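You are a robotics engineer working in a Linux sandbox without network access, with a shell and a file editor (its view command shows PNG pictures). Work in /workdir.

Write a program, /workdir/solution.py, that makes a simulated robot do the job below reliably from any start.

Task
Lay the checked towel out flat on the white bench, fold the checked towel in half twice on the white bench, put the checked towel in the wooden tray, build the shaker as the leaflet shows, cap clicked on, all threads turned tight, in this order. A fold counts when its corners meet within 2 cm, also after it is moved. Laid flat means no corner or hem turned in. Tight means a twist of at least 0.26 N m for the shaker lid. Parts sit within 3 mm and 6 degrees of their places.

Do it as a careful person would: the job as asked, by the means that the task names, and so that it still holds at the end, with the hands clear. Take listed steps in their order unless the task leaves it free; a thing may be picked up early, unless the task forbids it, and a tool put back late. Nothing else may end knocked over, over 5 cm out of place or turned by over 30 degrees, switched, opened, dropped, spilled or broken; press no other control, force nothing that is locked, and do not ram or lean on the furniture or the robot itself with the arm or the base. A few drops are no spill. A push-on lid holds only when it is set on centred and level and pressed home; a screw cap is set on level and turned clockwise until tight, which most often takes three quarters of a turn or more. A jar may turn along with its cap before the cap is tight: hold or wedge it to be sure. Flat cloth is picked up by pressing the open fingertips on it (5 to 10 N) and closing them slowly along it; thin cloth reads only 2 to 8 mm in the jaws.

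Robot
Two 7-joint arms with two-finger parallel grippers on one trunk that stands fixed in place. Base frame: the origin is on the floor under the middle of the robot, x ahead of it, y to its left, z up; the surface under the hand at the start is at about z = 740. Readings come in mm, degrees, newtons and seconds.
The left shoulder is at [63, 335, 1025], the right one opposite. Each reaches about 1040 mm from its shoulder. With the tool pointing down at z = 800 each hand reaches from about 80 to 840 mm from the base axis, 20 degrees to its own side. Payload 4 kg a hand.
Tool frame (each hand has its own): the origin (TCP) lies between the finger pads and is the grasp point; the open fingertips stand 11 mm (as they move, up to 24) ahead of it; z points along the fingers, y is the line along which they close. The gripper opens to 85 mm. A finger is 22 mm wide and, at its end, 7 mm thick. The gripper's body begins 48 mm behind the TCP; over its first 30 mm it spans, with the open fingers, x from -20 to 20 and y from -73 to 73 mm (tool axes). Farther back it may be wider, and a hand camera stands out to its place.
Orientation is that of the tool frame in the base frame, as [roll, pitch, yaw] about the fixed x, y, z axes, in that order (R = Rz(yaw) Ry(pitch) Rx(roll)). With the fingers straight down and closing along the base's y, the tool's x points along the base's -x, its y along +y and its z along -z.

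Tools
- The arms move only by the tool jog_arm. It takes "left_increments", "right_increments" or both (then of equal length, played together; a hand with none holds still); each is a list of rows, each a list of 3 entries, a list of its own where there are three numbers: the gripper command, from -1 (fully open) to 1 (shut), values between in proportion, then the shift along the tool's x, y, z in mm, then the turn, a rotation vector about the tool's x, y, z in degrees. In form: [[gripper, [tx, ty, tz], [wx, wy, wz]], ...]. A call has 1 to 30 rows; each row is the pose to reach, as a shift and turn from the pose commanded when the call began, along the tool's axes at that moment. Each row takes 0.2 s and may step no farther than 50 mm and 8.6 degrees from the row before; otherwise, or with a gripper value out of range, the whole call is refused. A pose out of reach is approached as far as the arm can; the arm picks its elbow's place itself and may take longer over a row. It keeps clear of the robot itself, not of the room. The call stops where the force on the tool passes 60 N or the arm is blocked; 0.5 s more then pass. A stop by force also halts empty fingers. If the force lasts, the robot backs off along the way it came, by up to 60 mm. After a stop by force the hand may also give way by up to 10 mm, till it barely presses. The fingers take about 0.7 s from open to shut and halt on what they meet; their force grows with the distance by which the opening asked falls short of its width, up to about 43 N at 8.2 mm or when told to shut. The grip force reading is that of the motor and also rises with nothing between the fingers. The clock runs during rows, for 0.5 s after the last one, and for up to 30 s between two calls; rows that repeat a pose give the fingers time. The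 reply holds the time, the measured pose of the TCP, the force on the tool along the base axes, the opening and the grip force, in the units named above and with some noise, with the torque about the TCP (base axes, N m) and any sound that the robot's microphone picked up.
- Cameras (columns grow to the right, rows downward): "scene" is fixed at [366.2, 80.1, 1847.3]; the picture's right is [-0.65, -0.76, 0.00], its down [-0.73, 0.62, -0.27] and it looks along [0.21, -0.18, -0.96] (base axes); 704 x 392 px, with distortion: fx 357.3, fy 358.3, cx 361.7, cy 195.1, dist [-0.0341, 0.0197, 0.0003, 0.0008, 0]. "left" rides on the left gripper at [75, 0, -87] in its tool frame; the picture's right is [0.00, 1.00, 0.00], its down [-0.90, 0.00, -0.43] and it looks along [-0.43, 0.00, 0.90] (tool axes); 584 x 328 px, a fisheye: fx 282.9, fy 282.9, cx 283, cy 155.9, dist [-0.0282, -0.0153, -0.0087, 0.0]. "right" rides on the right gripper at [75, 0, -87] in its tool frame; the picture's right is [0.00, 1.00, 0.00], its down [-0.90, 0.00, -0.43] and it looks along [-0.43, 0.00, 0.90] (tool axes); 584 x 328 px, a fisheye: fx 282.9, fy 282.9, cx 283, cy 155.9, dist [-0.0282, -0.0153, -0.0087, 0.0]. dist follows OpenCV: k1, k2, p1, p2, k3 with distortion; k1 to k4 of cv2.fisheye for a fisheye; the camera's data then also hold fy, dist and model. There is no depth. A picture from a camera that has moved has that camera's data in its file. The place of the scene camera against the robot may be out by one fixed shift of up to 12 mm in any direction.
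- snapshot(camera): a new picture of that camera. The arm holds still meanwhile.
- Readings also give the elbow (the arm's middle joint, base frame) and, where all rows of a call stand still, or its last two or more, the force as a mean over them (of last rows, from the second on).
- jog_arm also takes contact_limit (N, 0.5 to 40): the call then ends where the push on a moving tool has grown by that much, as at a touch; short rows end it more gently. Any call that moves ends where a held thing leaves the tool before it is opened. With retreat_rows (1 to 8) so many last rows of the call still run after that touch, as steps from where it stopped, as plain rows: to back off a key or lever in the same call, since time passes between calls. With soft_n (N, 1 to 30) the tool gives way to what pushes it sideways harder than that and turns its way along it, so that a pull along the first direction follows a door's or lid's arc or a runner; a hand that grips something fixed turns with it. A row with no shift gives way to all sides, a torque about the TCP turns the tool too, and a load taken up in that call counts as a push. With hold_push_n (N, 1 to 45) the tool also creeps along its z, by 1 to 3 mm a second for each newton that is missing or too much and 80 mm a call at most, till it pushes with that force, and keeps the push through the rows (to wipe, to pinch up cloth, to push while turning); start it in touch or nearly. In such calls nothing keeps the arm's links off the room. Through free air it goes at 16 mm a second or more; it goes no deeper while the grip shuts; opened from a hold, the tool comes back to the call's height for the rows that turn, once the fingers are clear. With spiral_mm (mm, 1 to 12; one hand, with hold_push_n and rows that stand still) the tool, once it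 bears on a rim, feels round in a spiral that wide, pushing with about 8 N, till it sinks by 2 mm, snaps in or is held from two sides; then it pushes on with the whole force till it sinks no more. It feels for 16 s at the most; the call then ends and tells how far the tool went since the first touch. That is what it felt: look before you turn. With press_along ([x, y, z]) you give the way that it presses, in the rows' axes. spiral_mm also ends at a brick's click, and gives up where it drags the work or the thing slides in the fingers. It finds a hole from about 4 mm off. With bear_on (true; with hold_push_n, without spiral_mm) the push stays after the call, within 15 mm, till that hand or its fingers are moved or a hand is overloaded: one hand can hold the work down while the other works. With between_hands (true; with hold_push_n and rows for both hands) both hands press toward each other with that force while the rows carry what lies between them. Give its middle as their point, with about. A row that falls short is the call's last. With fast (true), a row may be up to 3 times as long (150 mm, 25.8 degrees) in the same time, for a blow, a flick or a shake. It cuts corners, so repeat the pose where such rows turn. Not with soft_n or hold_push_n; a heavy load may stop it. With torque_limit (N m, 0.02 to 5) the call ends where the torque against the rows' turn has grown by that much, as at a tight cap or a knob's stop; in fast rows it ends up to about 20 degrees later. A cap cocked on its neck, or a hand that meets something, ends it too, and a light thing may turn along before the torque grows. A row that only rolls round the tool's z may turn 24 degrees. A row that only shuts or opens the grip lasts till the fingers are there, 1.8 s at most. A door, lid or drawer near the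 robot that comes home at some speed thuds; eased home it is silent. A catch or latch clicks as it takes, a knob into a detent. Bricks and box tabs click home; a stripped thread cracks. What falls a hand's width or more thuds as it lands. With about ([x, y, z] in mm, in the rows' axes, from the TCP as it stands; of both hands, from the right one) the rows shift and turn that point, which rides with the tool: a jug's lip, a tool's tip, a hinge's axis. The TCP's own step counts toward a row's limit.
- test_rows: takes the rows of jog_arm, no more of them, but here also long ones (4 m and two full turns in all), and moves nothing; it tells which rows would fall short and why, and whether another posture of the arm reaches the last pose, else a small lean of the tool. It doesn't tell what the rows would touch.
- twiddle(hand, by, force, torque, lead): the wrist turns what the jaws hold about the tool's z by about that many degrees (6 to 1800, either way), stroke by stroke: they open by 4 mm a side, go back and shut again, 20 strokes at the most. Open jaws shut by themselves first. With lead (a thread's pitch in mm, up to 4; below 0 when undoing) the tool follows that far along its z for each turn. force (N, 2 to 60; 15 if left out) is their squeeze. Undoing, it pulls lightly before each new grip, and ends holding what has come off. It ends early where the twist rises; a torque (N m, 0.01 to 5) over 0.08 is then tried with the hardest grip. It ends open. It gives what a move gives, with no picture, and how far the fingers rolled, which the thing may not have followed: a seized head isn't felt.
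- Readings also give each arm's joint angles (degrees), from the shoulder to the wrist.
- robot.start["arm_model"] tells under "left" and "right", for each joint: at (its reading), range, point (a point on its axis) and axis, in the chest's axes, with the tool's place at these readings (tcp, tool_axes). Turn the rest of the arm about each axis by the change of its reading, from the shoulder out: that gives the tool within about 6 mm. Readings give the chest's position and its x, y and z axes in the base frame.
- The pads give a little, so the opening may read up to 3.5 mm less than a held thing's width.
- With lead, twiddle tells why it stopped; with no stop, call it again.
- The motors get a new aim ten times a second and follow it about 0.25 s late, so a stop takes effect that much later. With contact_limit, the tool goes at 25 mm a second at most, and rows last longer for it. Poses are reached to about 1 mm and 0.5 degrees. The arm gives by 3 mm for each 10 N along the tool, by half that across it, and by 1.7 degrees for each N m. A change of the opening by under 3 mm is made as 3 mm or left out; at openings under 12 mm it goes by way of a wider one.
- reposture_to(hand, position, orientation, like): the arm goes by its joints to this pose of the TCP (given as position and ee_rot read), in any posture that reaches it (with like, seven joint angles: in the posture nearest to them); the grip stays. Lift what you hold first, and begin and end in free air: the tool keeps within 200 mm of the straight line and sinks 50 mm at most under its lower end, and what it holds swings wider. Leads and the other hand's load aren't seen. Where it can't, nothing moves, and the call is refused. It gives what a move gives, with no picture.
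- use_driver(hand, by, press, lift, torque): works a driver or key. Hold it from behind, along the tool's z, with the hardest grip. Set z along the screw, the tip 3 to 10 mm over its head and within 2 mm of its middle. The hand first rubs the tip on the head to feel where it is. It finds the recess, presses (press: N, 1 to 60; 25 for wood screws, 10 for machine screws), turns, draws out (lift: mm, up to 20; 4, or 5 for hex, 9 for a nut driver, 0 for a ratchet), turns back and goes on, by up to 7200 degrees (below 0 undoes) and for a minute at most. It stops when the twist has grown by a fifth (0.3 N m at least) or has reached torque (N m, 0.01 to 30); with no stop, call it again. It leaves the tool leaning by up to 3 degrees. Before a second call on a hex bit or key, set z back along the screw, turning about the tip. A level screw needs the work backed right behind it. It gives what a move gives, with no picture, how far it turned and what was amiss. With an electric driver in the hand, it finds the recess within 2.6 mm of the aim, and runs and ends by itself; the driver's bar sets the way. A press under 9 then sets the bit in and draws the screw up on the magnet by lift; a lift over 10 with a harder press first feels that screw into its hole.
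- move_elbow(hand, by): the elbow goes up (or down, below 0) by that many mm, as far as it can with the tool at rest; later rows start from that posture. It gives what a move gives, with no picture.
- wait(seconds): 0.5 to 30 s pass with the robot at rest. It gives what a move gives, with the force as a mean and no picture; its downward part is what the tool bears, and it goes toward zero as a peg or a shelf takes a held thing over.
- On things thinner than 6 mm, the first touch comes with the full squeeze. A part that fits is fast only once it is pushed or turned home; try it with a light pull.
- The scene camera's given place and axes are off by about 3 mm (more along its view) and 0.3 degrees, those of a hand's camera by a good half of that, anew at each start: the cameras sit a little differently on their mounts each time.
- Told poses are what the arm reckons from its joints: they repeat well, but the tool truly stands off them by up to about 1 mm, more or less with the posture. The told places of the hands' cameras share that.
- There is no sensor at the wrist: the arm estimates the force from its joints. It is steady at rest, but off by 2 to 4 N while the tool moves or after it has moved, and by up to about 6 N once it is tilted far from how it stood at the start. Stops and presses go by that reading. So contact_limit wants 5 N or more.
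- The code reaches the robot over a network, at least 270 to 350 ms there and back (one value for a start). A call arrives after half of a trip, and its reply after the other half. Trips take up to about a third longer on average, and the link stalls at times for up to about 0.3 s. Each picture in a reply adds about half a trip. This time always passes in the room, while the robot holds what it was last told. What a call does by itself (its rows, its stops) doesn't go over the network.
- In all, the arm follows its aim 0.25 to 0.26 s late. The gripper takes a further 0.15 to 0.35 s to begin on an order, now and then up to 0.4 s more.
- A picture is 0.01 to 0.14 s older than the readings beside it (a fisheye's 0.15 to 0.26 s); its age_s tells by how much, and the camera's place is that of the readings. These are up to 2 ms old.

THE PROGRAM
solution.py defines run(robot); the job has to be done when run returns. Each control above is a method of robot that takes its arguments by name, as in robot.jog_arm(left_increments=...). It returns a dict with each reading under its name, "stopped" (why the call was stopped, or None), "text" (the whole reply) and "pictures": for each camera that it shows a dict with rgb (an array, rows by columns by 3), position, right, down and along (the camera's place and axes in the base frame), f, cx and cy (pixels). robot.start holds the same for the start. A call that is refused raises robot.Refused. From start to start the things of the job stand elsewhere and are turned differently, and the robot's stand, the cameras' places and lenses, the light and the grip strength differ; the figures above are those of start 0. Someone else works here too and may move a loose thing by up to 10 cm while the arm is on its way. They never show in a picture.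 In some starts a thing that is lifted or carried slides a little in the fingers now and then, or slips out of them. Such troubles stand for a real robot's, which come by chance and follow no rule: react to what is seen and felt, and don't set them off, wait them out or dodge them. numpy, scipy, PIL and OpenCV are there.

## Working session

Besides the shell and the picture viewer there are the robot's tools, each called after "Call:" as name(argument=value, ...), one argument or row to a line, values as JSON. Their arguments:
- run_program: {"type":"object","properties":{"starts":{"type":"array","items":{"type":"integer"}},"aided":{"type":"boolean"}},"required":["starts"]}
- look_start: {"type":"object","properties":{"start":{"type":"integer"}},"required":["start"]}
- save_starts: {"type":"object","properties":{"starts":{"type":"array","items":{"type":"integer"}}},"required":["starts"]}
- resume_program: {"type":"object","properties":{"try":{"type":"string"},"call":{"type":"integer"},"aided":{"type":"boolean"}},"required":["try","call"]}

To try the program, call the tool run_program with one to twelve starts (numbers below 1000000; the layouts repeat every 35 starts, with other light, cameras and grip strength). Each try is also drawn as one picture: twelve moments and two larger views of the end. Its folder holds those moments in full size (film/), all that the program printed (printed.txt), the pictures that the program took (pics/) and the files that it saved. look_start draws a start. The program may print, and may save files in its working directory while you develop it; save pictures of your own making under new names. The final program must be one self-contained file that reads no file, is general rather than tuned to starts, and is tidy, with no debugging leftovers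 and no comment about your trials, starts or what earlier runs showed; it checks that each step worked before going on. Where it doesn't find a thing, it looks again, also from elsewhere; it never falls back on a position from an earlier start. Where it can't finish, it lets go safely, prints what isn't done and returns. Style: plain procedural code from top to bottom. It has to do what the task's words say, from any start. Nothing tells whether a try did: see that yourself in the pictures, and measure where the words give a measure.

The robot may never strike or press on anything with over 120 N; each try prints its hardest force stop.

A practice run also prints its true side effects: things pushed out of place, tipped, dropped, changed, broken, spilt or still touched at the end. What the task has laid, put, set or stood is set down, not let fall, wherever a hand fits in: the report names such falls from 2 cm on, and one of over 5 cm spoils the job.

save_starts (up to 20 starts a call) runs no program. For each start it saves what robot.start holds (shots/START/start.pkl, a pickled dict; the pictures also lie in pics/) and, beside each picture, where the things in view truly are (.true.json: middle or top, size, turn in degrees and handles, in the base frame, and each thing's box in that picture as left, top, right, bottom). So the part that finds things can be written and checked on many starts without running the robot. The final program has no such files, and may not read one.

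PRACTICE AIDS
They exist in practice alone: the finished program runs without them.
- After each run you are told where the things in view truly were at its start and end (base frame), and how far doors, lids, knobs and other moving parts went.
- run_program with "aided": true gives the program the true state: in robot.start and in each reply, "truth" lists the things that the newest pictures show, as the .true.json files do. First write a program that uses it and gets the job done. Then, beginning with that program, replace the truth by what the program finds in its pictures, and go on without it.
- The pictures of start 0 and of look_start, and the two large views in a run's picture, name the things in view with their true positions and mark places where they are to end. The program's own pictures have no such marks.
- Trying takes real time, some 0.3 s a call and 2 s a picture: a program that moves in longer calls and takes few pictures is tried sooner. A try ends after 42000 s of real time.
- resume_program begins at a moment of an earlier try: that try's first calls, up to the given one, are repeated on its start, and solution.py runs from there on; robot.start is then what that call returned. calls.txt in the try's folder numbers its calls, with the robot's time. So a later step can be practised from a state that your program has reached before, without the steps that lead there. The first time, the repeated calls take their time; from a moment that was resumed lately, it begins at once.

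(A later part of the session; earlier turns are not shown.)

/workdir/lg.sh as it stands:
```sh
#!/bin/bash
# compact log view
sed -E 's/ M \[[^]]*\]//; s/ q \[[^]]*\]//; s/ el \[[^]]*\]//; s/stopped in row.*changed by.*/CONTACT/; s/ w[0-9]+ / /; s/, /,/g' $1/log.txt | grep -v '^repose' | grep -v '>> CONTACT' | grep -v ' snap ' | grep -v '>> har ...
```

```bash
cd /workdir && ls && cat base.py cloth.py which.py t9.py
```

```text
base.py
cloth.py
lg.sh
lib0.py
mkwhich.py
mont.py
pics
runs
shots
solution.py
start0
t1.py
t2.py
t3.py
t4.py
t5.py
t6.py
t7.py
t8.py
t9.py
which.py
import math
import time
import numpy as np
import cv2
from scipy.spatial.transform import Rotation as Rot
from scipy.optimize import least_squares

S = {}
LOG = open("log.txt", "w")
T0 = time.time()


def log(*a):
    print(*a, file=LOG, flush=True)


def rotz(deg):
    return Rot.from_euler("z", deg, degrees=True).as_matrix()


def rotv(v):
    return Rot.from_rotvec(np.asarray(v, float), degrees=True).as_matrix()


def down(yaw):
    return rotz(yaw) @ np.diag([1.0, -1.0, -1.0])


def note(reply, hands=("left", "right")):
    S["last"] = reply
    S["n"] = S.get("n", 0) + 1
    for h in hands:
        log(S["n"], "t", reply["t"], "w%.0f" % (time.time() - T0), h[0], reply[h + "_position"], reply[h + "_ee_rot"], "F", reply[h + "_force"], "M", reply[h + "_moment"], "gap", reply[h + "_finger_gap"], reply[h + "_finger_force"], "q", [round(v) for v in reply[h + "_joint angles"]], "el", [round(v) for v in reply[h + "_elbow"]], reply["stopped"] or "")
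    for line in reply["text"].split("\n"):
        if not line.startswith(("t:", "left_", "right_", "chest", "left joints allow", "right joints allow", "hardest", "stops so far", "stopped")):
            log("    >>", line)
    return reply


def pos(hand):
    return np.array(S["last"][hand + "_position"], float)


def rot(hand):
    return Rot.from_euler("xyz", S["last"][hand + "_ee_rot"], degrees=True).as_matrix()


def gap(hand):
    return S["last"][hand + "_finger_gap"]


def force(hand):
    return np.array(S["last"][hand + "_force"], float)


def joints(hand):
    return np.array(S["last"][hand + "_joint angles"], float)


def grip_for(mm):
    return float(np.clip(1 - 2 * mm / 85.0, -1, 1))


def forward(hand, q):
    m = S["model"][hand]
    r, t = np.eye(3), np.array(S["chest"], float)
    points = []
    for a, p, at, qi in zip(m["axis"], m["point"], m["at"], q):
        p = np.array(p)
        points.append(r @ p + t)
        ri = rotv(np.array(a) / np.linalg.norm(a) * (qi - at))
        t = t + r @ (p - ri @ p)
        r = r @ ri
    return r @ np.array(m["tcp"]) + t, r @ np.array(m["tool_axes"]).T, points


def posture(hand, p, r, q0=None):
    lim = np.array(S["model"][hand]["range"])
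    best = None
    sh = np.array(S["model"][hand]["point"][1])
    az = math.degrees(math.atan2(p[1] - sh[1], p[0] - sh[0]))
    sign = S["model"][hand]["axis"][0][2]
    for q7 in ((0, 110, -110) if q0 is None else (None,)):
        start = np.array([az * sign, 25, 0, 85, 0, 70, q7], float) if q0 is None else np.clip(q0, lim[:, 0] + 4, lim[:, 1] - 4)

        def res(q):
            pp, rr, _ = forward(hand, q)
            return np.r_[pp - p, 5 * Rot.from_matrix(rr @ r.T).as_rotvec(degrees=True), 0.05 * q[2]]
        f = least_squares(res, start, bounds=(lim[:, 0] + 3, lim[:, 1] - 3), max_nfev=40)
        if best is None or f.cost < best.cost - 0.1:
            best = f
        if best.cost < 0.05:
            break
    return best.x, best.cost


def by_joints(hand, q, p=None, r=None):
    if p is None:
        p, r, _ = forward(hand, q)
    return note(S["robot"].reposture_to(hand=hand, position=[float(v) for v in p], orientation=[float(v) for v in Rot.from_matrix(r).as_euler("xyz", degrees=True)], like=[float(v) for v in q]), [hand])


def repose(hand, p, r):
    p = np.array(p, float)
    q, cost = posture(hand, p, r)
    q0 = joints(hand)
    log("repose", hand, np.round(q), round(cost, 2))
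    return by_joints(hand, q, p, r)


def tip_reach(g):
    return math.sqrt(57 ** 2 - (g / 2 - 5.5) ** 2) - 33


def rows_for(hand, path):
    p0, r0 = pos(hand), rot(hand)
    return [[grip_for(g), [float(v) for v in r0.T @ (p - p0)], [float(v) for v in Rot.from_matrix(r0.T @ r).as_rotvec(degrees=True)]] for p, r, g in path]


def play(paths, **kw):
    n = len(next(iter(paths.values())))
    for i in range(0, n, 30):
        note(S["robot"].jog_arm(**{h + "_increments": rows_for(h, pa[i:i + 30]) for h, pa in paths.items()}, **kw), list(paths))
        for h, pa in paths.items():
            S[h] = pa[i:i + 30][-1][2]
        if S["last"]["stopped"]:
            break
    return S["last"]


def line(p0, r0, p, r, g, step=45, n=None):
    w = Rot.from_matrix(r @ r0.T).as_rotvec(degrees=True)
    n = max(n or 1, math.ceil(np.linalg.norm(p - p0) / step), math.ceil(np.linalg.norm(w) / 7.5))
    return [(p0 + (p - p0) * k / n, rotv(w * k / n) @ r0, g) for k in range(1, n + 1)]


def move(hand, p=None, r=None, g=None, step=45, **kw):
    p0, r0 = pos(hand), rot(hand)
    return play({hand: line(p0, r0, p0 if p is None else np.array(p, float), r0 if r is None else r, S[hand] if g is None else g, step)}, **kw)


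def snap(cam):
    S["n"] = S.get("n", 0) + 1
    log(S["n"], "snap", cam)
    return S["robot"].snapshot(camera=cam)["pictures"][cam]


def init(robot):
    S.update(robot=robot, last=robot.start, model=MODEL0 if "arm_model" not in robot.start else robot.start["arm_model"], chest=robot.start["chest position"])
    for h in ("left", "right"):
        S[h] = gap(h) if gap(h) > 8 else 0


MODEL0 = {'left': {'at': [29.48, 23.98, -8.57, 58.93, 3.53, 97.29, 143.11], 'range': [[-175.0, 175.0], [-126.0, 126.0], [-175.0, 175.0], [2.0, 145.0], [-175.0, 175.0], [-117.0, 117.0], [-175.0, 175.0]], 'point': [[60.0, 330.0, -128.4], [62.6, 334.7, 0.0], [140.2, 298.1, 192.2], [210.8, 251.0, 384.8], [372.3, 121.9, 411.7], [456.3, 58.7, 425.2], [456.3, 58.6, 257.8]], 'axis': [[0.0, 0.0, -1.0], [0.4922, 0.8705, 0.0], [0.3538, -0.2, 0.9137], [0.6052, 0.7938, -0.0605], [0.7934, -0.5952, 0.1273], [0.6, 0.8, 0.0005], [0.0006, 0.0002, -1.0]], 'slides': [False, False, False, False, False, False, False], 'tcp': [456.3, 58.6, 115.7], 'tool_axes': [[-1.0, -0.0004, -0.0006], [-0.0004, 1.0, 0.0002], [0.0006, 0.0002, -1.0]]}, 'right': {'at': [-30.87, 19.78, -52.69, 83.7, 15.72, 84.19, 158.25], 'range': [[-175.0, 175.0], [-126.0, 126.0], [-175.0, 175.0], [2.0, 145.0], [-175.0, 175.0], [-117.0, 117.0], [-175.0, 175.0]], 'point': [[60.0, -330.0, -128.4], [57.2, -334.6, 0.0], [115.1, -376.6, 198.0], [174.1, -407.4, 397.6], [364.6, -324.8, 378.4], [462.4, -285.5, 367.7], [462.5, -285.4, 200.3]], 'axis': [[0.0, 0.0, 1.0], [0.513, 0.8584, 0.0], [-0.2905, 0.1736, -0.941], [-0.3315, 0.9043, 0.2692], [-0.9241, -0.3687, 0.1007], [-0.3706, 0.9288, -0.0003], [-0.0007, 0.0001, 1.0]], 'slides': [False, False, False, False, False, False, False], 'tcp': [462.6, -285.4, 58.2], 'tool_axes': [[-1.0, -0.0001, -0.0007], [-0.0001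, 1.0, -0.0001], [0.0007, -0.0001, -1.0]]}}


def run(robot):
    init(robot)
    try:
        main(robot)
    except Exception:
        import traceback
        log(traceback.format_exc())
        print("EXC", traceback.format_exc().split("\n")[-2][:80])
SHOULDER = {"left": np.array([63.0, 335.0, 1025.0]), "right": np.array([63.0, -335.0, 1025.0])}
UP = np.array([0.0, 0.0, 1.0])


def azimuth(hand, p):
    d = np.asarray(p)[:2] - SHOULDER[hand][:2]
    return math.degrees(math.atan2(d[1], d[0]))


def heading(deg):
    return np.array([math.cos(math.radians(deg)), math.sin(math.radians(deg)), 0.0])


def lean(hand, p, yaw, toward=None, least=0.0):
    a = azimuth(hand, p) if toward is None else toward
    for t in np.arange(least, 75, 0.5):
        r = rotv(heading(a - 90) * t) @ down(yaw)
        if np.linalg.norm(p - 309.5 * r[:, 2] - SHOULDER[hand]) < 705:
            break
    return r


def yaw_of(hand):
    r = rot(hand)
    a = np.cross(r[:, 2], -UP)
    r = rotv(a / max(np.linalg.norm(a), 1e-9) * math.degrees(math.acos(min(1, -r[2, 2])))) @ r
    return math.degrees(math.atan2(r[1, 0], r[0, 0]))


def tip(hand):
    return pos(hand) + 24 * rot(hand)[:, 2]


def go(hand, p, r, g=None):
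    p = np.array(p, float)
    if Rot.from_matrix(r @ rot(hand).T).magnitude() > 0.5:
        repose(hand, p, r)
        if g is not None: S[hand] = g
    else:
        move(hand, p, r, g)


def tidy():
    if joints("right")[1] < 0 or S["last"]["right_elbow"][1] < -450:
        note(S["robot"].move_elbow(hand="right", by=120), ["right"])
    repose("right", [480, -330, 1100], down(120 if joints("right")[6] > 0 else -100))
    repose("left", [430, 230, 1050], down(-120 if joints("left")[6] > 0 else 100))


def tip_pose(hand, t, yaw, g=0, tilt=0.0):
    r = lean(hand, t + 24 * UP, yaw) @ rotv([tilt, 0, 0])
    return t - tip_reach(g) * r[:, 2], r


def press(spots, g0, push=7):
    goal = {h: tip_pose(h, np.r_[c, 748.0], yaw, g0, tilt) for h, (c, yaw, tilt) in spots.items()}
    for h, (p, r) in goal.items():
        if np.linalg.norm((p - pos(h))[:2]) > 30 or Rot.from_matrix(r @ rot(h).T).magnitude() > 0.2:
            go(h, p + 50 * UP, r, g0)
    n = max(3, max(math.ceil(np.linalg.norm(p - pos(h)) / 18) for h, (p, r) in goal.items()))
    play({h: line(pos(h), rot(h), p, r, g0, n=n) + [(p, r, g0)] * 2 for h, (p, r) in goal.items()})
    return float(np.clip(push + np.mean([force(h)[2] for h in spots]), 4, 14))


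def pinch(spots, g0, push=7, slide=None):
    f = press(spots, g0, push)
    paths = {}
    for h in spots:
        p, r = pos(h), rot(h)
        paths[h] = [(p, r, g0)] * 3
        if slide is not None:
            paths[h] += line(p, r, p + slide, r, g0, step=8)
            p, r = p + slide, r @ rotv([-spots[h][2], 0, 0])
            paths[h] += [(p, r, g0)] * 2
        paths[h] += [(p + r[:, 2] * (tip_reach(g0) - tip_reach(g)), r, g) for g in np.linspace(g0, 13, int((g0 - 13) / 5) + 1)[1:]]
    play(paths, hold_push_n=f)
    play({h: [(pos(h), rot(h), 0)] * 4 for h in spots})
    log("   NIP", g0, [(h, gap(h), S["last"][h + "_finger_force"]) for h in spots])
    return all(gap(h) > 0.5 for h in spots)


def nip(hand, c, yaw, gs, push=7):
    for g0 in gs:
        if pinch({hand: (c, yaw, 0)}, g0, push):
            return
        play({hand: [(pos(hand), rot(hand), g0)] * 2})
    raise RuntimeError("no cloth")


def sweep(curves, n, yaws={}):
    paths = {}
    for h, curve in curves.items():
        t0, y0 = tip(h), yaw_of(h)
        turn = (yaws.get(h, y0) - y0 + 180) % 360 - 180
        fix = Rot.from_matrix(rot(h) @ tip_pose(h, t0, y0)[1].T).as_rotvec(degrees=True)
        paths[h] = []
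        for s in np.arange(1, n + 1) / n:
            t = curve(s, t0)
            r = rotv(fix * max(0, 1 - 2 * s)) @ tip_pose(h, t, y0 + turn * s)[1]
            paths[h].append((t - 24 * r[:, 2], r, 0))
    play(paths)
    if any(gap(h) < 0.4 for h in curves):
        tw("LOST", "scene")
        raise RuntimeError("lost")


def straight(to):
    return lambda s, t0: t0 + (np.array(to) - t0) * s


def arch(to, height):
    return lambda s, t0: t0 + (np.array(to) - t0) * (1 - math.cos(math.pi * s)) / 2 + UP * height * math.sin(math.pi * s)


def trail(to, power=1.35):
    return lambda s, t0: t0 + (np.array(to) - t0) * np.array([1 - (1 - s) ** power] * 2 + [s])


def let_go(hands, g=30, up=90):
    play({h: [(pos(h), rot(h), g)] * 3 + line(pos(h), rot(h), pos(h) + (UP - rot(h)[:, 2]) * up / 2, rot(h), g, n=5) for h in hands})


def wipe(strokes, push=4):
    goal = {h: tip_pose(h, np.r_[a, 750.0], yaw_of(h), 0) for h, (a, b) in strokes.items()}
    play({h: line(pos(h), rot(h), p + 30 * UP, r, 0, n=4) + line(p + 30 * UP, r, p, r, 0, n=3) + [(p, r, 0)] for h, (p, r) in goal.items()})
    play({h: [(pos(h), rot(h), 0)] * 2 + line(pos(h), rot(h), pos(h) + np.r_[b - a, 0], rot(h), 0, n=8) for h, (a, b) in strokes.items()}, hold_push_n=push)
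    play({h: line(pos(h), rot(h), pos(h) + 80 * UP, rot(h), 0, n=3) for h in strokes})


def both_to(goals, g=None):
    n = max(len(line(pos(h), rot(h), p, r, 0)) for h, (p, r) in goals.items())
    play({h: line(pos(h), rot(h), p, r, S[h] if g is None else g, n=n) for h, (p, r) in goals.items()})
TAB={3: [458.6, 39.6, 439.6, -319.6, 286.5, -81.1, 1806.8, 365.5, -319.3, 1221.8, 383.4, 38.1, 1241.5], 83: [452.1, 84.0, 455.4, -297.4, 276.9, 184.7, 1847.9, 379.1, -298.2, 1189.0, 376.2, 85.9, 1196.6], 106: [452.9, 77.6, 396.0, -234.2, 401.2, -282.0, 1819.9, 321.4, -233.2, 1191.2, 379.0, 76.0, 1210.0], 23: [459.9, 0.7, 427.7, -458.0, 380.5, -225.5, 1843.3, 351.8, -458.7, 1227.4, 384.1, 1.9, 1228.3], 33: [374.1, 32.1, 455.4, -431.2, 213.6, 121.2, 2143.4, 380.6, -430.3, 1199.7, 299.7, 31.1, 1131.9], 8: [372.3, 54.1, 473.4, -378.0, 274.5, 5.9, 1838.5, 399.0, -378.7, 1167.7, 295.7, 53.9, 1224.8], 5: [455.3, 66.7, 416.2, -349.8, 248.1, -9.9, 1777.4, 340.4, -350.3, 1195.5, 379.5, 68.1, 1146.1], 17: [457.9, -32.6, 458.7, -464.8, 223.7, 702.2, 1211.0, 384.8, -464.9, 1206.0, 382.5, -34.4, 1240.3], 26: [459.3, 19.1, 448.1, -307.7, 381.7, -55.7, 1829.1, 373.5, -307.0, 1158.5, 384.3, 17.6, 1241.3], 27: [436.9, 143.4, 460.0, -289.3, 149.7, -3.6, 2157.5, 384.2, -290.8, 1149.1, 360.7, 145.1, 1204.2], 21: [456.7, 48.9, 469.9, -414.9, 211.0, 153.1, 2140.1, 395.6, -416.1, 1130.8, 379.9, 48.6, 1241.2], 71: [454.7, 69.6, 497.6, -381.9, 525.5, -814.3, 1468.2, 423.3, -382.0, 1166.8, 378.0, 68.5, 1138.6], 9: [542.5, -32.1, 411.7, -355.3, 339.1, -903.2, 1418.5, 336.3, -355.7, 1235.2, 466.5, -30.8, 1166.9], 48: [540.6, 58.3, 440.6, -319.0, 283.2, -32.7, 1882.2, 364.5, -318.4, 1207.6, 466.3, 59.0, 1170.5], 2: [454.6, 67.7, 392.2, -376.8, 400.7, 54.4, 1824.1, 317.6, -375.9, 1223.9, 380.7, 66.5, 1169.4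], 11: [458.8, -29.2, 431.4, -455.2, 193.7, -16.9, 1804.3, 355.4, -454.6, 1139.1, 385.5, -27.9, 1241.2], 25: [457.2, 54.5, 375.3, -266.1, 392.9, -8.4, 1838.5, 299.3, -266.0, 1212.6, 382.8, 55.7, 1241.1], 13: [449.1, 102.0, 402.3, -365.6, 257.3, 27.5, 1871.4, 326.6, -366.5, 1231.6, 372.7, 103.5, 1164.5], 6: [371.1, 60.4, 380.6, -258.3, 313.2, -68.9, 1855.9, 304.8, -259.1, 1203.2, 295.4, 62.3, 1238.7], 14: [448.7, 101.7, 384.8, -251.4, 112.4, 3.1, 2161.6, 310.6, -252.6, 1233.5, 372.2, 100.8, 1168.9], 19: [539.4, 65.8, 403.3, -422.3, 295.2, -149.4, 1825.4, 327.2, -422.2, 1182.4, 465.3, 67.6, 1166.4], 29: [434.0, 151.6, 474.8, -264.4, 130.1, -592.7, 1975.2, 400.6, -263.3, 1148.7, 359.9, 150.3, 1225.0], 223: [538.5, 73.3, 387.7, -247.7, 17.6, 97.9, 2151.6, 313.2, -248.3, 1198.9, 461.8, 72.0, 1151.2], 30: [452.0, 81.3, 440.1, -319.2, 55.9, 25.2, 2162.0, 364.1, -318.5, 1196.4, 378.8, 82.4, 1205.0], 72: [457.4, 45.9, 408.8, -358.3, 229.6, -491.0, 2117.8, 333.7, -357.4, 1200.6, 383.4, 45.9, 1237.4], 142: [541.1, 51.0, 454.0, -467.7, 265.8, -58.4, 1801.9, 379.3, -468.8, 1193.3, 464.0, 50.8, 1183.5], 24: [538.7, 71.8, 429.7, -333.5, 231.4, -6.6, 1827.2, 354.6, -332.0, 1221.3, 465.3, 70.4, 1173.4], 36: [449.3, 98.1, 460.0, -289.4, 315.0, 9.0, 1821.5, 384.6, -290.2, 1152.8, 372.8, 99.4, 1140.1], 118: [541.7, 38.2, 439.0, -320.0, 265.7, -74.7, 1877.9, 365.1, -319.5, 1139.5, 467.1, 36.5, 1187.1], 188: [448.4, 99.7, 457.6, -293.6, 286.2, 78.3, 1872.9, 381.9, -292.6, 1157.6, 374.4, 100.7, 1205.3], 7: [539.9, 61.0, 442.4, -316.3, 347.7, -41.8, 1821.9, 368.1, -315.6, 1207.0, 465.4, 59.5, 1171.8], 0: [456.6, 58.6, 462.7, -285.5, 366.2, 80.1, 1847.3, 386.7, -284.8, 1170.0, 382.4, 59.3, 1228.1], 141: [453.7, 73.3, 452.7, -299.7, 350.8, -16.2, 1834.1, 376.8, -299.6, 1158.3, 379.6, 74.7, 1141.8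], 31: [459.7, 22.2, 440.3, -318.6, 314.2, 556.4, 1552.8, 365.1, -317.5, 1163.8, 386.1, 20.8, 1241.0], 22: [369.5, 65.9, 482.6, -398.0, 323.6, -80.4, 1822.6, 406.5, -399.1, 1164.2, 293.6, 67.4, 1223.5], 20: [459.1, -22.4, 459.7, -378.3, 169.2, 650.5, 1416.7, 384.6, -377.5, 1174.2, 385.5, -23.1, 1241.1], 10: [580.1, 34.1, 421.6, -343.3, 222.6, -36.4, 1844.9, 347.2, -342.6, 1199.5, 505.7, 32.5, 1143.9], 18: [441.3, 132.3, 472.4, -331.3, 163.4, 168.3, 2168.0, 396.6, -330.9, 1172.9, 367.2, 133.1, 1201.7], 15: [541.8, 42.8, 454.8, -297.4, 252.1, -809.5, 1960.2, 378.6, -298.2, 1190.2, 466.2, 44.5, 1178.7], 32: [444.9, 116.5, 486.5, -312.5, 408.6, -35.3, 1854.2, 411.7, -314.0, 1152.3, 367.8, 116.7, 1151.6], 37: [460.3, -10.5, 475.7, -524.6, 326.7, -237.5, 1825.0, 400.7, -523.3, 1146.7, 386.9, -11.3, 1241.0], 12: [445.0, 115.5, 463.6, -283.4, 237.3, 9.6, 1801.9, 388.7, -284.6, 1176.2, 368.3, 115.8, 1162.9], 107: [538.3, 73.5, 415.8, -350.2, 383.3, 618.1, 1398.0, 341.4, -349.9, 1192.0, 463.1, 72.3, 1151.7], 16: [460.3, 0.5, 430.2, -456.0, 299.2, -91.5, 1840.2, 355.3, -457.0, 1203.4, 383.5, 0.3, 1240.8], 4: [455.9, 58.0, 463.6, -282.9, 199.4, 32.2, 1803.9, 389.6, -283.1, 1186.6, 380.7, 56.5, 1241.2], 1: [360.8, 107.8, 459.0, -291.3, 373.5, -20.6, 1840.6, 384.5, -290.7, 1189.9, 285.7, 106.3, 1235.7], 28: [458.7, 33.1, 433.2, -327.5, 257.4, 607.1, 1425.0, 357.5, -328.6, 1198.6, 382.7, 34.8, 1239.0], 34: [438.4, 138.8, 481.0, -252.3, 325.9, 41.8, 1820.7, 405.4, -253.4, 1147.4, 361.8, 140.2, 1133.4], 153: [540.7, 56.0, 447.0, -309.6, 276.4, 52.1, 1873.9, 370.9, -309.0, 1209.9, 466.4, 57.0, 1181.0]}
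def which(robot):
    st=robot.start
    v=np.array(st['left_position'][:2]+st['right_position'][:2]+list(st['pictures']['scene']['position'])+list(st['pictures']['right']['position'])+list(st['pictures']['left']['position']))
    return min(TAB,key=lambda s:np.linalg.norm(np.array(TAB[s])-v))
def tru(name,reply=None):
    for t in (reply or S['last']).get('truth',[]):
        if t['name']==name: return t
def tw(tag='',cam=None):
    r=S['last']
    if cam:
        S['n']+=1;r=S['shot']=S['robot'].snapshot(camera=cam)
    t=tru('checked towel',r)
    if t: log('   TW',tag,S['n'],[[int(a) for a in c] for c in t['own_corners']],t['lies_open'],t['top_z'])
    return np.array(t['own_corners']) if t else None
def unit(v):
    v=np.array(v,float);return v/np.linalg.norm(v)
def yaw_for(axis,near):
    y=math.degrees(math.atan2(axis[1],axis[0]))+90
    return (y-near+90)%180-90+near
def mirror(p,a,b):
    u=unit(b-a);d=p-a;return a+2*(d@u)*u-d
H=('left','right')
def look(c,tag,z=1000):
    g={h:(np.r_[c+[0,s*125],z],rotv([-25*s,0,0])@down(-90*s)) for h,s in zip(H,(1,-1))}
    if any(Rot.from_matrix(g[h][1]@rot(h).T).magnitude()>0.7 for h in H):
        for h in H[::-1]: repose(h,*g[h])
    both_to(g,85)
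    snap('left')
    return tw(tag,'right')[:,:2]


def pair(spots,gs):
    both_to({h:tip_pose(h,np.r_[c,800],yaw) for h,(c,yaw) in spots.items()},gs[0])
    todo={h:(c,yaw,0) for h,(c,yaw) in spots.items()}
    for g in gs:
        if pinch(todo,g): return
        todo={h:s for h,s in todo.items() if gap(h)<=0.5}
        play({h:[(pos(h),rot(h),g)]*2 for h in todo})
    raise RuntimeError('no cloth')


def unfold(o,v):
    if joints("right")[1] < 0 or S["last"]["right_elbow"][1] < -450:
        note(S["robot"].move_elbow(hand="right", by=120), ["right"])
    repose('left',[430,200,1080],down(-120))
    A,B,C,D=look(o+[-130,-325],'start')
    o=A+[333,167]
    pair({'left':(o+[-97,-186],-90),'right':(o+[-60,-466],90)},(50,58,66))
    tw('l1 pinched','right')
    yl=o[1]-186;yr=o[1]-462
    sweep({'left':straight([o[0]-150,yl,1015]),'right':straight([o[0]-150,yr,1050])},12)
    sweep({'left':straight([o[0]-305,yl,985]),'right':straight([o[0]-305,yr,1020])},7)
    tw('l1 hang','scene')
    sweep({'left':trail([o[0]-80,yl,765]),'right':trail([o[0]-45,yr,790])},14)
    let_go(H,45,80)
    A,B,C,D=look(o+[-200,-325],'l1')
    w=unit(A-B);u=np.array([w[1],-w[0]])
    pair({'left':(A+u*32-w*17,yaw_for(u,-90)),'right':(B+u*32+w*17,yaw_for(u,90))},(46,52,58))
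    tw('l2 pinched','right')
    d=min(278,np.linalg.norm(tip('left')-tip('right'))+v.get('stretch',0))
    yl=o[1]-325+d/2;yr=yl-d
    sweep({'left':trail([o[0]+125,yl,1170],0.8),'right':trail([o[0]+125,yr,1170],0.8)},22,{'left':-90,'right':90})
    tw('l2 hang','scene')
    sweep({'left':trail([o[0]-305,yl,748]),'right':trail([o[0]-305,yr,748])},26)
    tw('laid','scene')
    let_go(H,45,80)
    T=look(o+[-130,-325],'flat')
    if tru('checked towel',S['shot'])['lies_open']<0.93: raise RuntimeError('not flat')
    return T


def fold1(o,v,T):
    A,B,C,D=T
    u=unit(D+C-A-B);w=unit(D+A-B-C)
    e=v['inset']
    pair({'left':((A+D)/2-w*e,yaw_for(u,-90)),'right':((B+C)/2+w*e,yaw_for(u,90))},(46,52,58))
    tw('f1 pinched','right')
    d=np.linalg.norm(tip('left')-tip('right'));yl=o[1]-325+d/2;yr=yl-d
    s=v['dir']
    x=o[0]-175
    sweep({h:straight([tip(h)[0],y,975]) for h,y in zip(H,(yl,yr))},10,{'left':-90,'right':90})
    sweep({h:straight([x-s*125,y,962]) for h,y in zip(H,(yl,yr))},6)
    tw('f1 hang','scene')
    sweep({h:trail([x+s*105,y,750]) for h,y in zip(H,(yl,yr))},16)
    tw('f1 down','scene')
    let_go(H,30,80)
    return look(o+[-175,-325],'f1')


def fold2(o,v,T):
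    A,B,C,D=T
    w=unit(A+D-B-C);u=np.array([w[1],-w[0]])*v['dir'];m=T.mean(0)
    yaw=yaw_for(w,0)
    if v['f2']!='mid2': move('right',np.r_[o+[-175,-560],1020])
    if v['f2']=='mid1':
        c=m+u*90
        nip('left',c,yaw,(70,80),9)
        tw('f2 pinched','left')
        sweep({'left':straight(np.r_[c,905])},8)
        sweep({'left':straight(np.r_[c-w*70,895])},4)
        tw('f2 hang','right')
        sweep({'left':trail(np.r_[c+w*80,752])},12)
        let_go(['left'],35,150)
    if v['f2']=='edge1':
        c=m+u*90+w*(156-16)
        nip('left',c,yaw,(56,66),9)
        tw('f2 pinched','left')
        sweep({'left':arch(np.r_[m+u*90-w*(156-18),756],115)},20)
        tw('f2 down','left')
        let_go(['left'],35,150)
    if v['f2']=='mid2':
        a,b=sorted([m+u*22,m+u*195],key=lambda p:-p[0])
        go('left',np.r_[a+[0,60],900],down(yaw),66);move('left',np.r_[a,830])
        go('right',np.r_[b+[0,-150],900],down(yaw),66)
        pair({'left':(a,yaw),'right':(b,yaw)},(66,76))
        tw('f2 pinched','left')
        sweep({'left':straight(np.r_[a,905]),'right':straight(np.r_[b,905])},8)
        sweep({'left':straight(np.r_[a-w*70,895]),'right':straight(np.r_[b-w*70,895])},4)
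        tw('f2 hang','scene')
        sweep({'left':trail(np.r_[a+w*80,752]),'right':trail(np.r_[b+w*80,752])},12)
        let_go(H,35,150)
        move('right',np.r_[o+[-260,-560],1000])
    snap('right')
    return tw('f2','left')[:,:2],u,w


def stow(o,v,T,u,w):
    t=tru('linen tray',S['robot'].snapshot(camera='scene')) or tru('linen tray',S['robot'].start);S['n']+=1
    m=T.mean(0)
    c=m+u*95+w*132
    nip('left',c,yaw_for(w,0),(64,74),9)
    tw('t pinched','left')
    sweep({'left':straight(np.r_[c+w*20,945])},10)
    snap('right')
    d=heading(t['yaw']+180)[:2];e=np.array([d[1],-d[0]]);tc=np.array(t['top'][:2])-e*12*v['dir']
    sweep({'left':straight(np.r_[tc-d*85,940])},12,{'left':yaw_for(d,0)})
    sweep({'left':straight(np.r_[tc-d*80,895])},4)
    tw('t hang','scene')
    sweep({'left':trail(np.r_[tc+d*62,760])},14)
    let_go(['left'],30,200)
    log('   tray',t['top'],t['yaw'])
    tw('stowed','left')


def main(robot):
    v={48:dict(inset=18,dir=1,f2='mid1'),
       1:dict(inset=18,dir=-1,f2='edge1'),
       2:dict(inset=18,dir=1,f2='mid2',stretch=8),
       9:dict(inset=30,dir=1,f2='edge1'),
       0:dict(inset=30,dir=-1,f2='mid1',stretch=8),
       27:dict(inset=18,dir=-1,f2='mid2')}[which(robot)]
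    o=np.array(tru('white bench')['top'][:2])
    T=unfold(o,v)
    T=fold1(o,v,T)
    stow(o,v,*fold2(o,v,T))
```

```bash
cd /workdir && for s in 48 1 2; do echo == $s; ./lg.sh runs/013_start$s 170 | grep -E "TW|NIP|>>|stopped"; done
```

```text
== 48
    >> right hand out of reach,approached as far as the arm can: row 1
   TW start 7 [[297,43,744],[536,-129,743],[673,-298,741],[438,-103,742]] 0.57 762.0
   NIP 50 [('left',3.2,14.1),('right',3.2,5.9)]
   TW l1 pinched 12 [[319,48,743],[548,-127,743],[648,-304,741],[449,-103,742]] 0.52 770.0
   TW l1 hang 15 [[345,58,764],[332,-248,751],[320,-310,943],[291,-90,902]] 0.12 1036.0
   TW l1 20 [[352,58,741],[333,-252,741],[567,-306,759],[487,-94,742]] 0.61 769.0
   NIP 46 [('left',2.9,7.4),('right',3.2,6.3)]
   TW l2 pinched 25 [[369,55,741],[350,-249,741],[567,-305,760],[475,-94,742]] 0.58 765.0
   TW l2 hang 27 [[763,33,1145],[758,-264,1140],[716,-279,773],[737,26,771]] 0.1 1180.0
   TW laid 29 [[328,39,740],[329,-264,740],[693,-271,741],[724,33,751]] 0.91 768.0
   TW flat 33 [[290,38,741],[313,-258,741],[693,-271,741],[724,33,751]] 0.93 762.0
   NIP 46 [('left',3.2,7.2),('right',2.9,6.0)]
   TW f1 pinched 38 [[295,44,741],[316,-254,741],[710,-270,741],[699,42,752]] 0.91 759.0
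   TW f1 hang 41 [[362,43,757],[340,-263,757],[341,-266,752],[387,22,785]] 0.1 978.0
   TW f1 down 43 [[351,40,741],[371,-264,742],[369,-266,741],[439,-3,741]] 0.47 768.0
   TW f1 47 [[350,40,741],[371,-264,742],[369,-266,741],[439,-2,741]] 0.5 761.0
   NIP 70 [('left',13.1,32.0)]
   TW f2 pinched 53 [[354,15,741],[376,-244,743],[374,-247,741],[438,-13,741]] 0.43 776.0
   TW f2 hang 56 [[365,-165,741],[385,-205,769],[388,-205,763],[425,-181,741]] 0.13 919.0
   TW f2 60 [[359,-153,741],[369,-161,757],[377,-162,758],[421,-169,753]] 0.23 776.0
   NIP 64 [('left',3.5,21.6)]
   TW t pinched 65 [[365,-149,743],[385,-149,762],[386,-147,760],[425,-164,756]] 0.22 781.0
   TW t hang 70 [[434,179,747],[436,106,764],[426,111,766],[450,80,746]] 0.11 930.0
   TW stowed 73 [[414,180,747],[420,155,769],[416,158,768],[431,123,770]] 0.25 783.0
== 1
   TW start 6 [[397,43,744],[636,-129,743],[773,-298,741],[538,-103,742]] 0.57 762.0
   NIP 50 [('left',4.5,4.7),('right',3.5,4.3)]
   TW l1 pinched 11 [[419,49,743],[647,-127,743],[748,-301,741],[548,-103,742]] 0.52 770.0
   TW l1 hang 14 [[440,61,766],[423,-247,751],[430,-318,948],[381,-94,907]] 0.12 1036.0
   TW l1 19 [[456,61,741],[435,-250,741],[681,-316,754],[588,-99,742]] 0.61 774.0
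   NIP 46 [('left',5.2,5.6),('right',2.4,39.4)]
   TW l2 pinched 24 [[476,58,740],[450,-248,741],[679,-315,756],[575,-100,742]] 0.58 784.0
   TW l2 hang 26 [[866,35,1147],[849,-269,1145],[840,-270,771],[859,36,779]] 0.08 1182.0
   TW laid 28 [[412,38,743],[407,-269,741],[827,-271,741],[809,42,741]] 0.93 765.0
   TW flat 32 [[392,31,741],[400,-279,741],[828,-271,741],[809,42,741]] 0.94 761.0
   NIP 46 [('left',2.8,5.6),('right',2.8,11.2)]
   TW f1 pinched 37 [[389,31,741],[396,-280,741],[805,-273,741],[788,41,741]] 0.91 760.0
   TW f1 hang 40 [[651,41,741],[649,-267,741],[705,-281,777],[686,30,774]] 0.1 979.0
   TW f1 down 42 [[638,40,741],[629,-272,741],[632,-281,749],[638,29,749]] 0.46 768.0
   TW f1 46 [[638,40,741],[629,-272,741],[633,-281,749],[638,29,750]] 0.47 767.0
   NIP 56 [('left',4.9,6.2)]
   TW f2 pinched 52 [[613,61,741],[633,-250,741],[636,-260,745],[611,48,762]] 0.44 772.0
   TW f2 down 54 [[595,-197,745],[633,-248,741],[637,-258,744],[582,-217,773]] 0.2 792.0
   TW f2 57 [[637,-309,761],[632,-244,741],[636,-254,744],[609,-310,767]] 0.24 792.0
   NIP 64 [('left',3.5,15.0)]
   TW t pinched 63 [[641,-301,753],[634,-237,741],[638,-247,744],[607,-305,762]] 0.21 789.0
   TW t hang 68 [[675,138,747],[685,207,765],[652,159,752],[656,104,746]] 0.12 916.0
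   TW stowed 71 [[669,114,747],[687,215,747],[667,168,747],[604,121,747]] 0.23 794.0
== 2
   TW start 6 [[397,-57,744],[636,-229,743],[773,-398,741],[538,-203,742]] 0.57 762.0
   NIP 50 [('left',5.1,5.4),('right',4.0,5.3)]
   TW l1 pinched 11 [[421,-51,741],[648,-227,743],[749,-404,741],[549,-203,742]] 0.52 772.0
   TW l1 hang 14 [[439,-43,763],[424,-351,753],[416,-410,946],[387,-189,904]] 0.13 1038.0
   TW l1 19 [[452,-42,741],[435,-353,741],[672,-403,759],[589,-193,742]] 0.61 780.0
   NIP 46 [('left',5.1,5.5),('right',2.9,5.7)]
   TW l2 pinched 24 [[474,-45,740],[451,-352,741],[672,-403,758],[577,-194,742]] 0.58 775.0
   TW l2 hang 26 [[868,-65,1153],[859,-373,1144],[844,-364,769],[848,-62,791]] 0.09 1181.0
   TW laid 28 [[420,-55,740],[408,-370,741],[828,-367,741],[815,-59,755]] 0.93 763.0
   TW flat 32 [[393,-54,741],[380,-364,741],[828,-367,741],[815,-59,755]] 0.97 757.0
   NIP 46 [('left',4.4,7.5),('right',2.5,32.6)]
   TW f1 pinched 37 [[411,-45,741],[396,-358,741],[815,-367,741],[805,-58,755]] 0.92 757.0
   TW f1 hang 40 [[442,-58,751],[438,-371,752],[464,-377,756],[459,-72,755]] 0.1 977.0
   TW f1 down 42 [[469,-50,741],[459,-363,741],[499,-369,741],[503,-58,741]] 0.48 767.0
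   TW f1 46 [[476,-46,741],[460,-358,741],[499,-365,741],[511,-55,741]] 0.49 757.0
```

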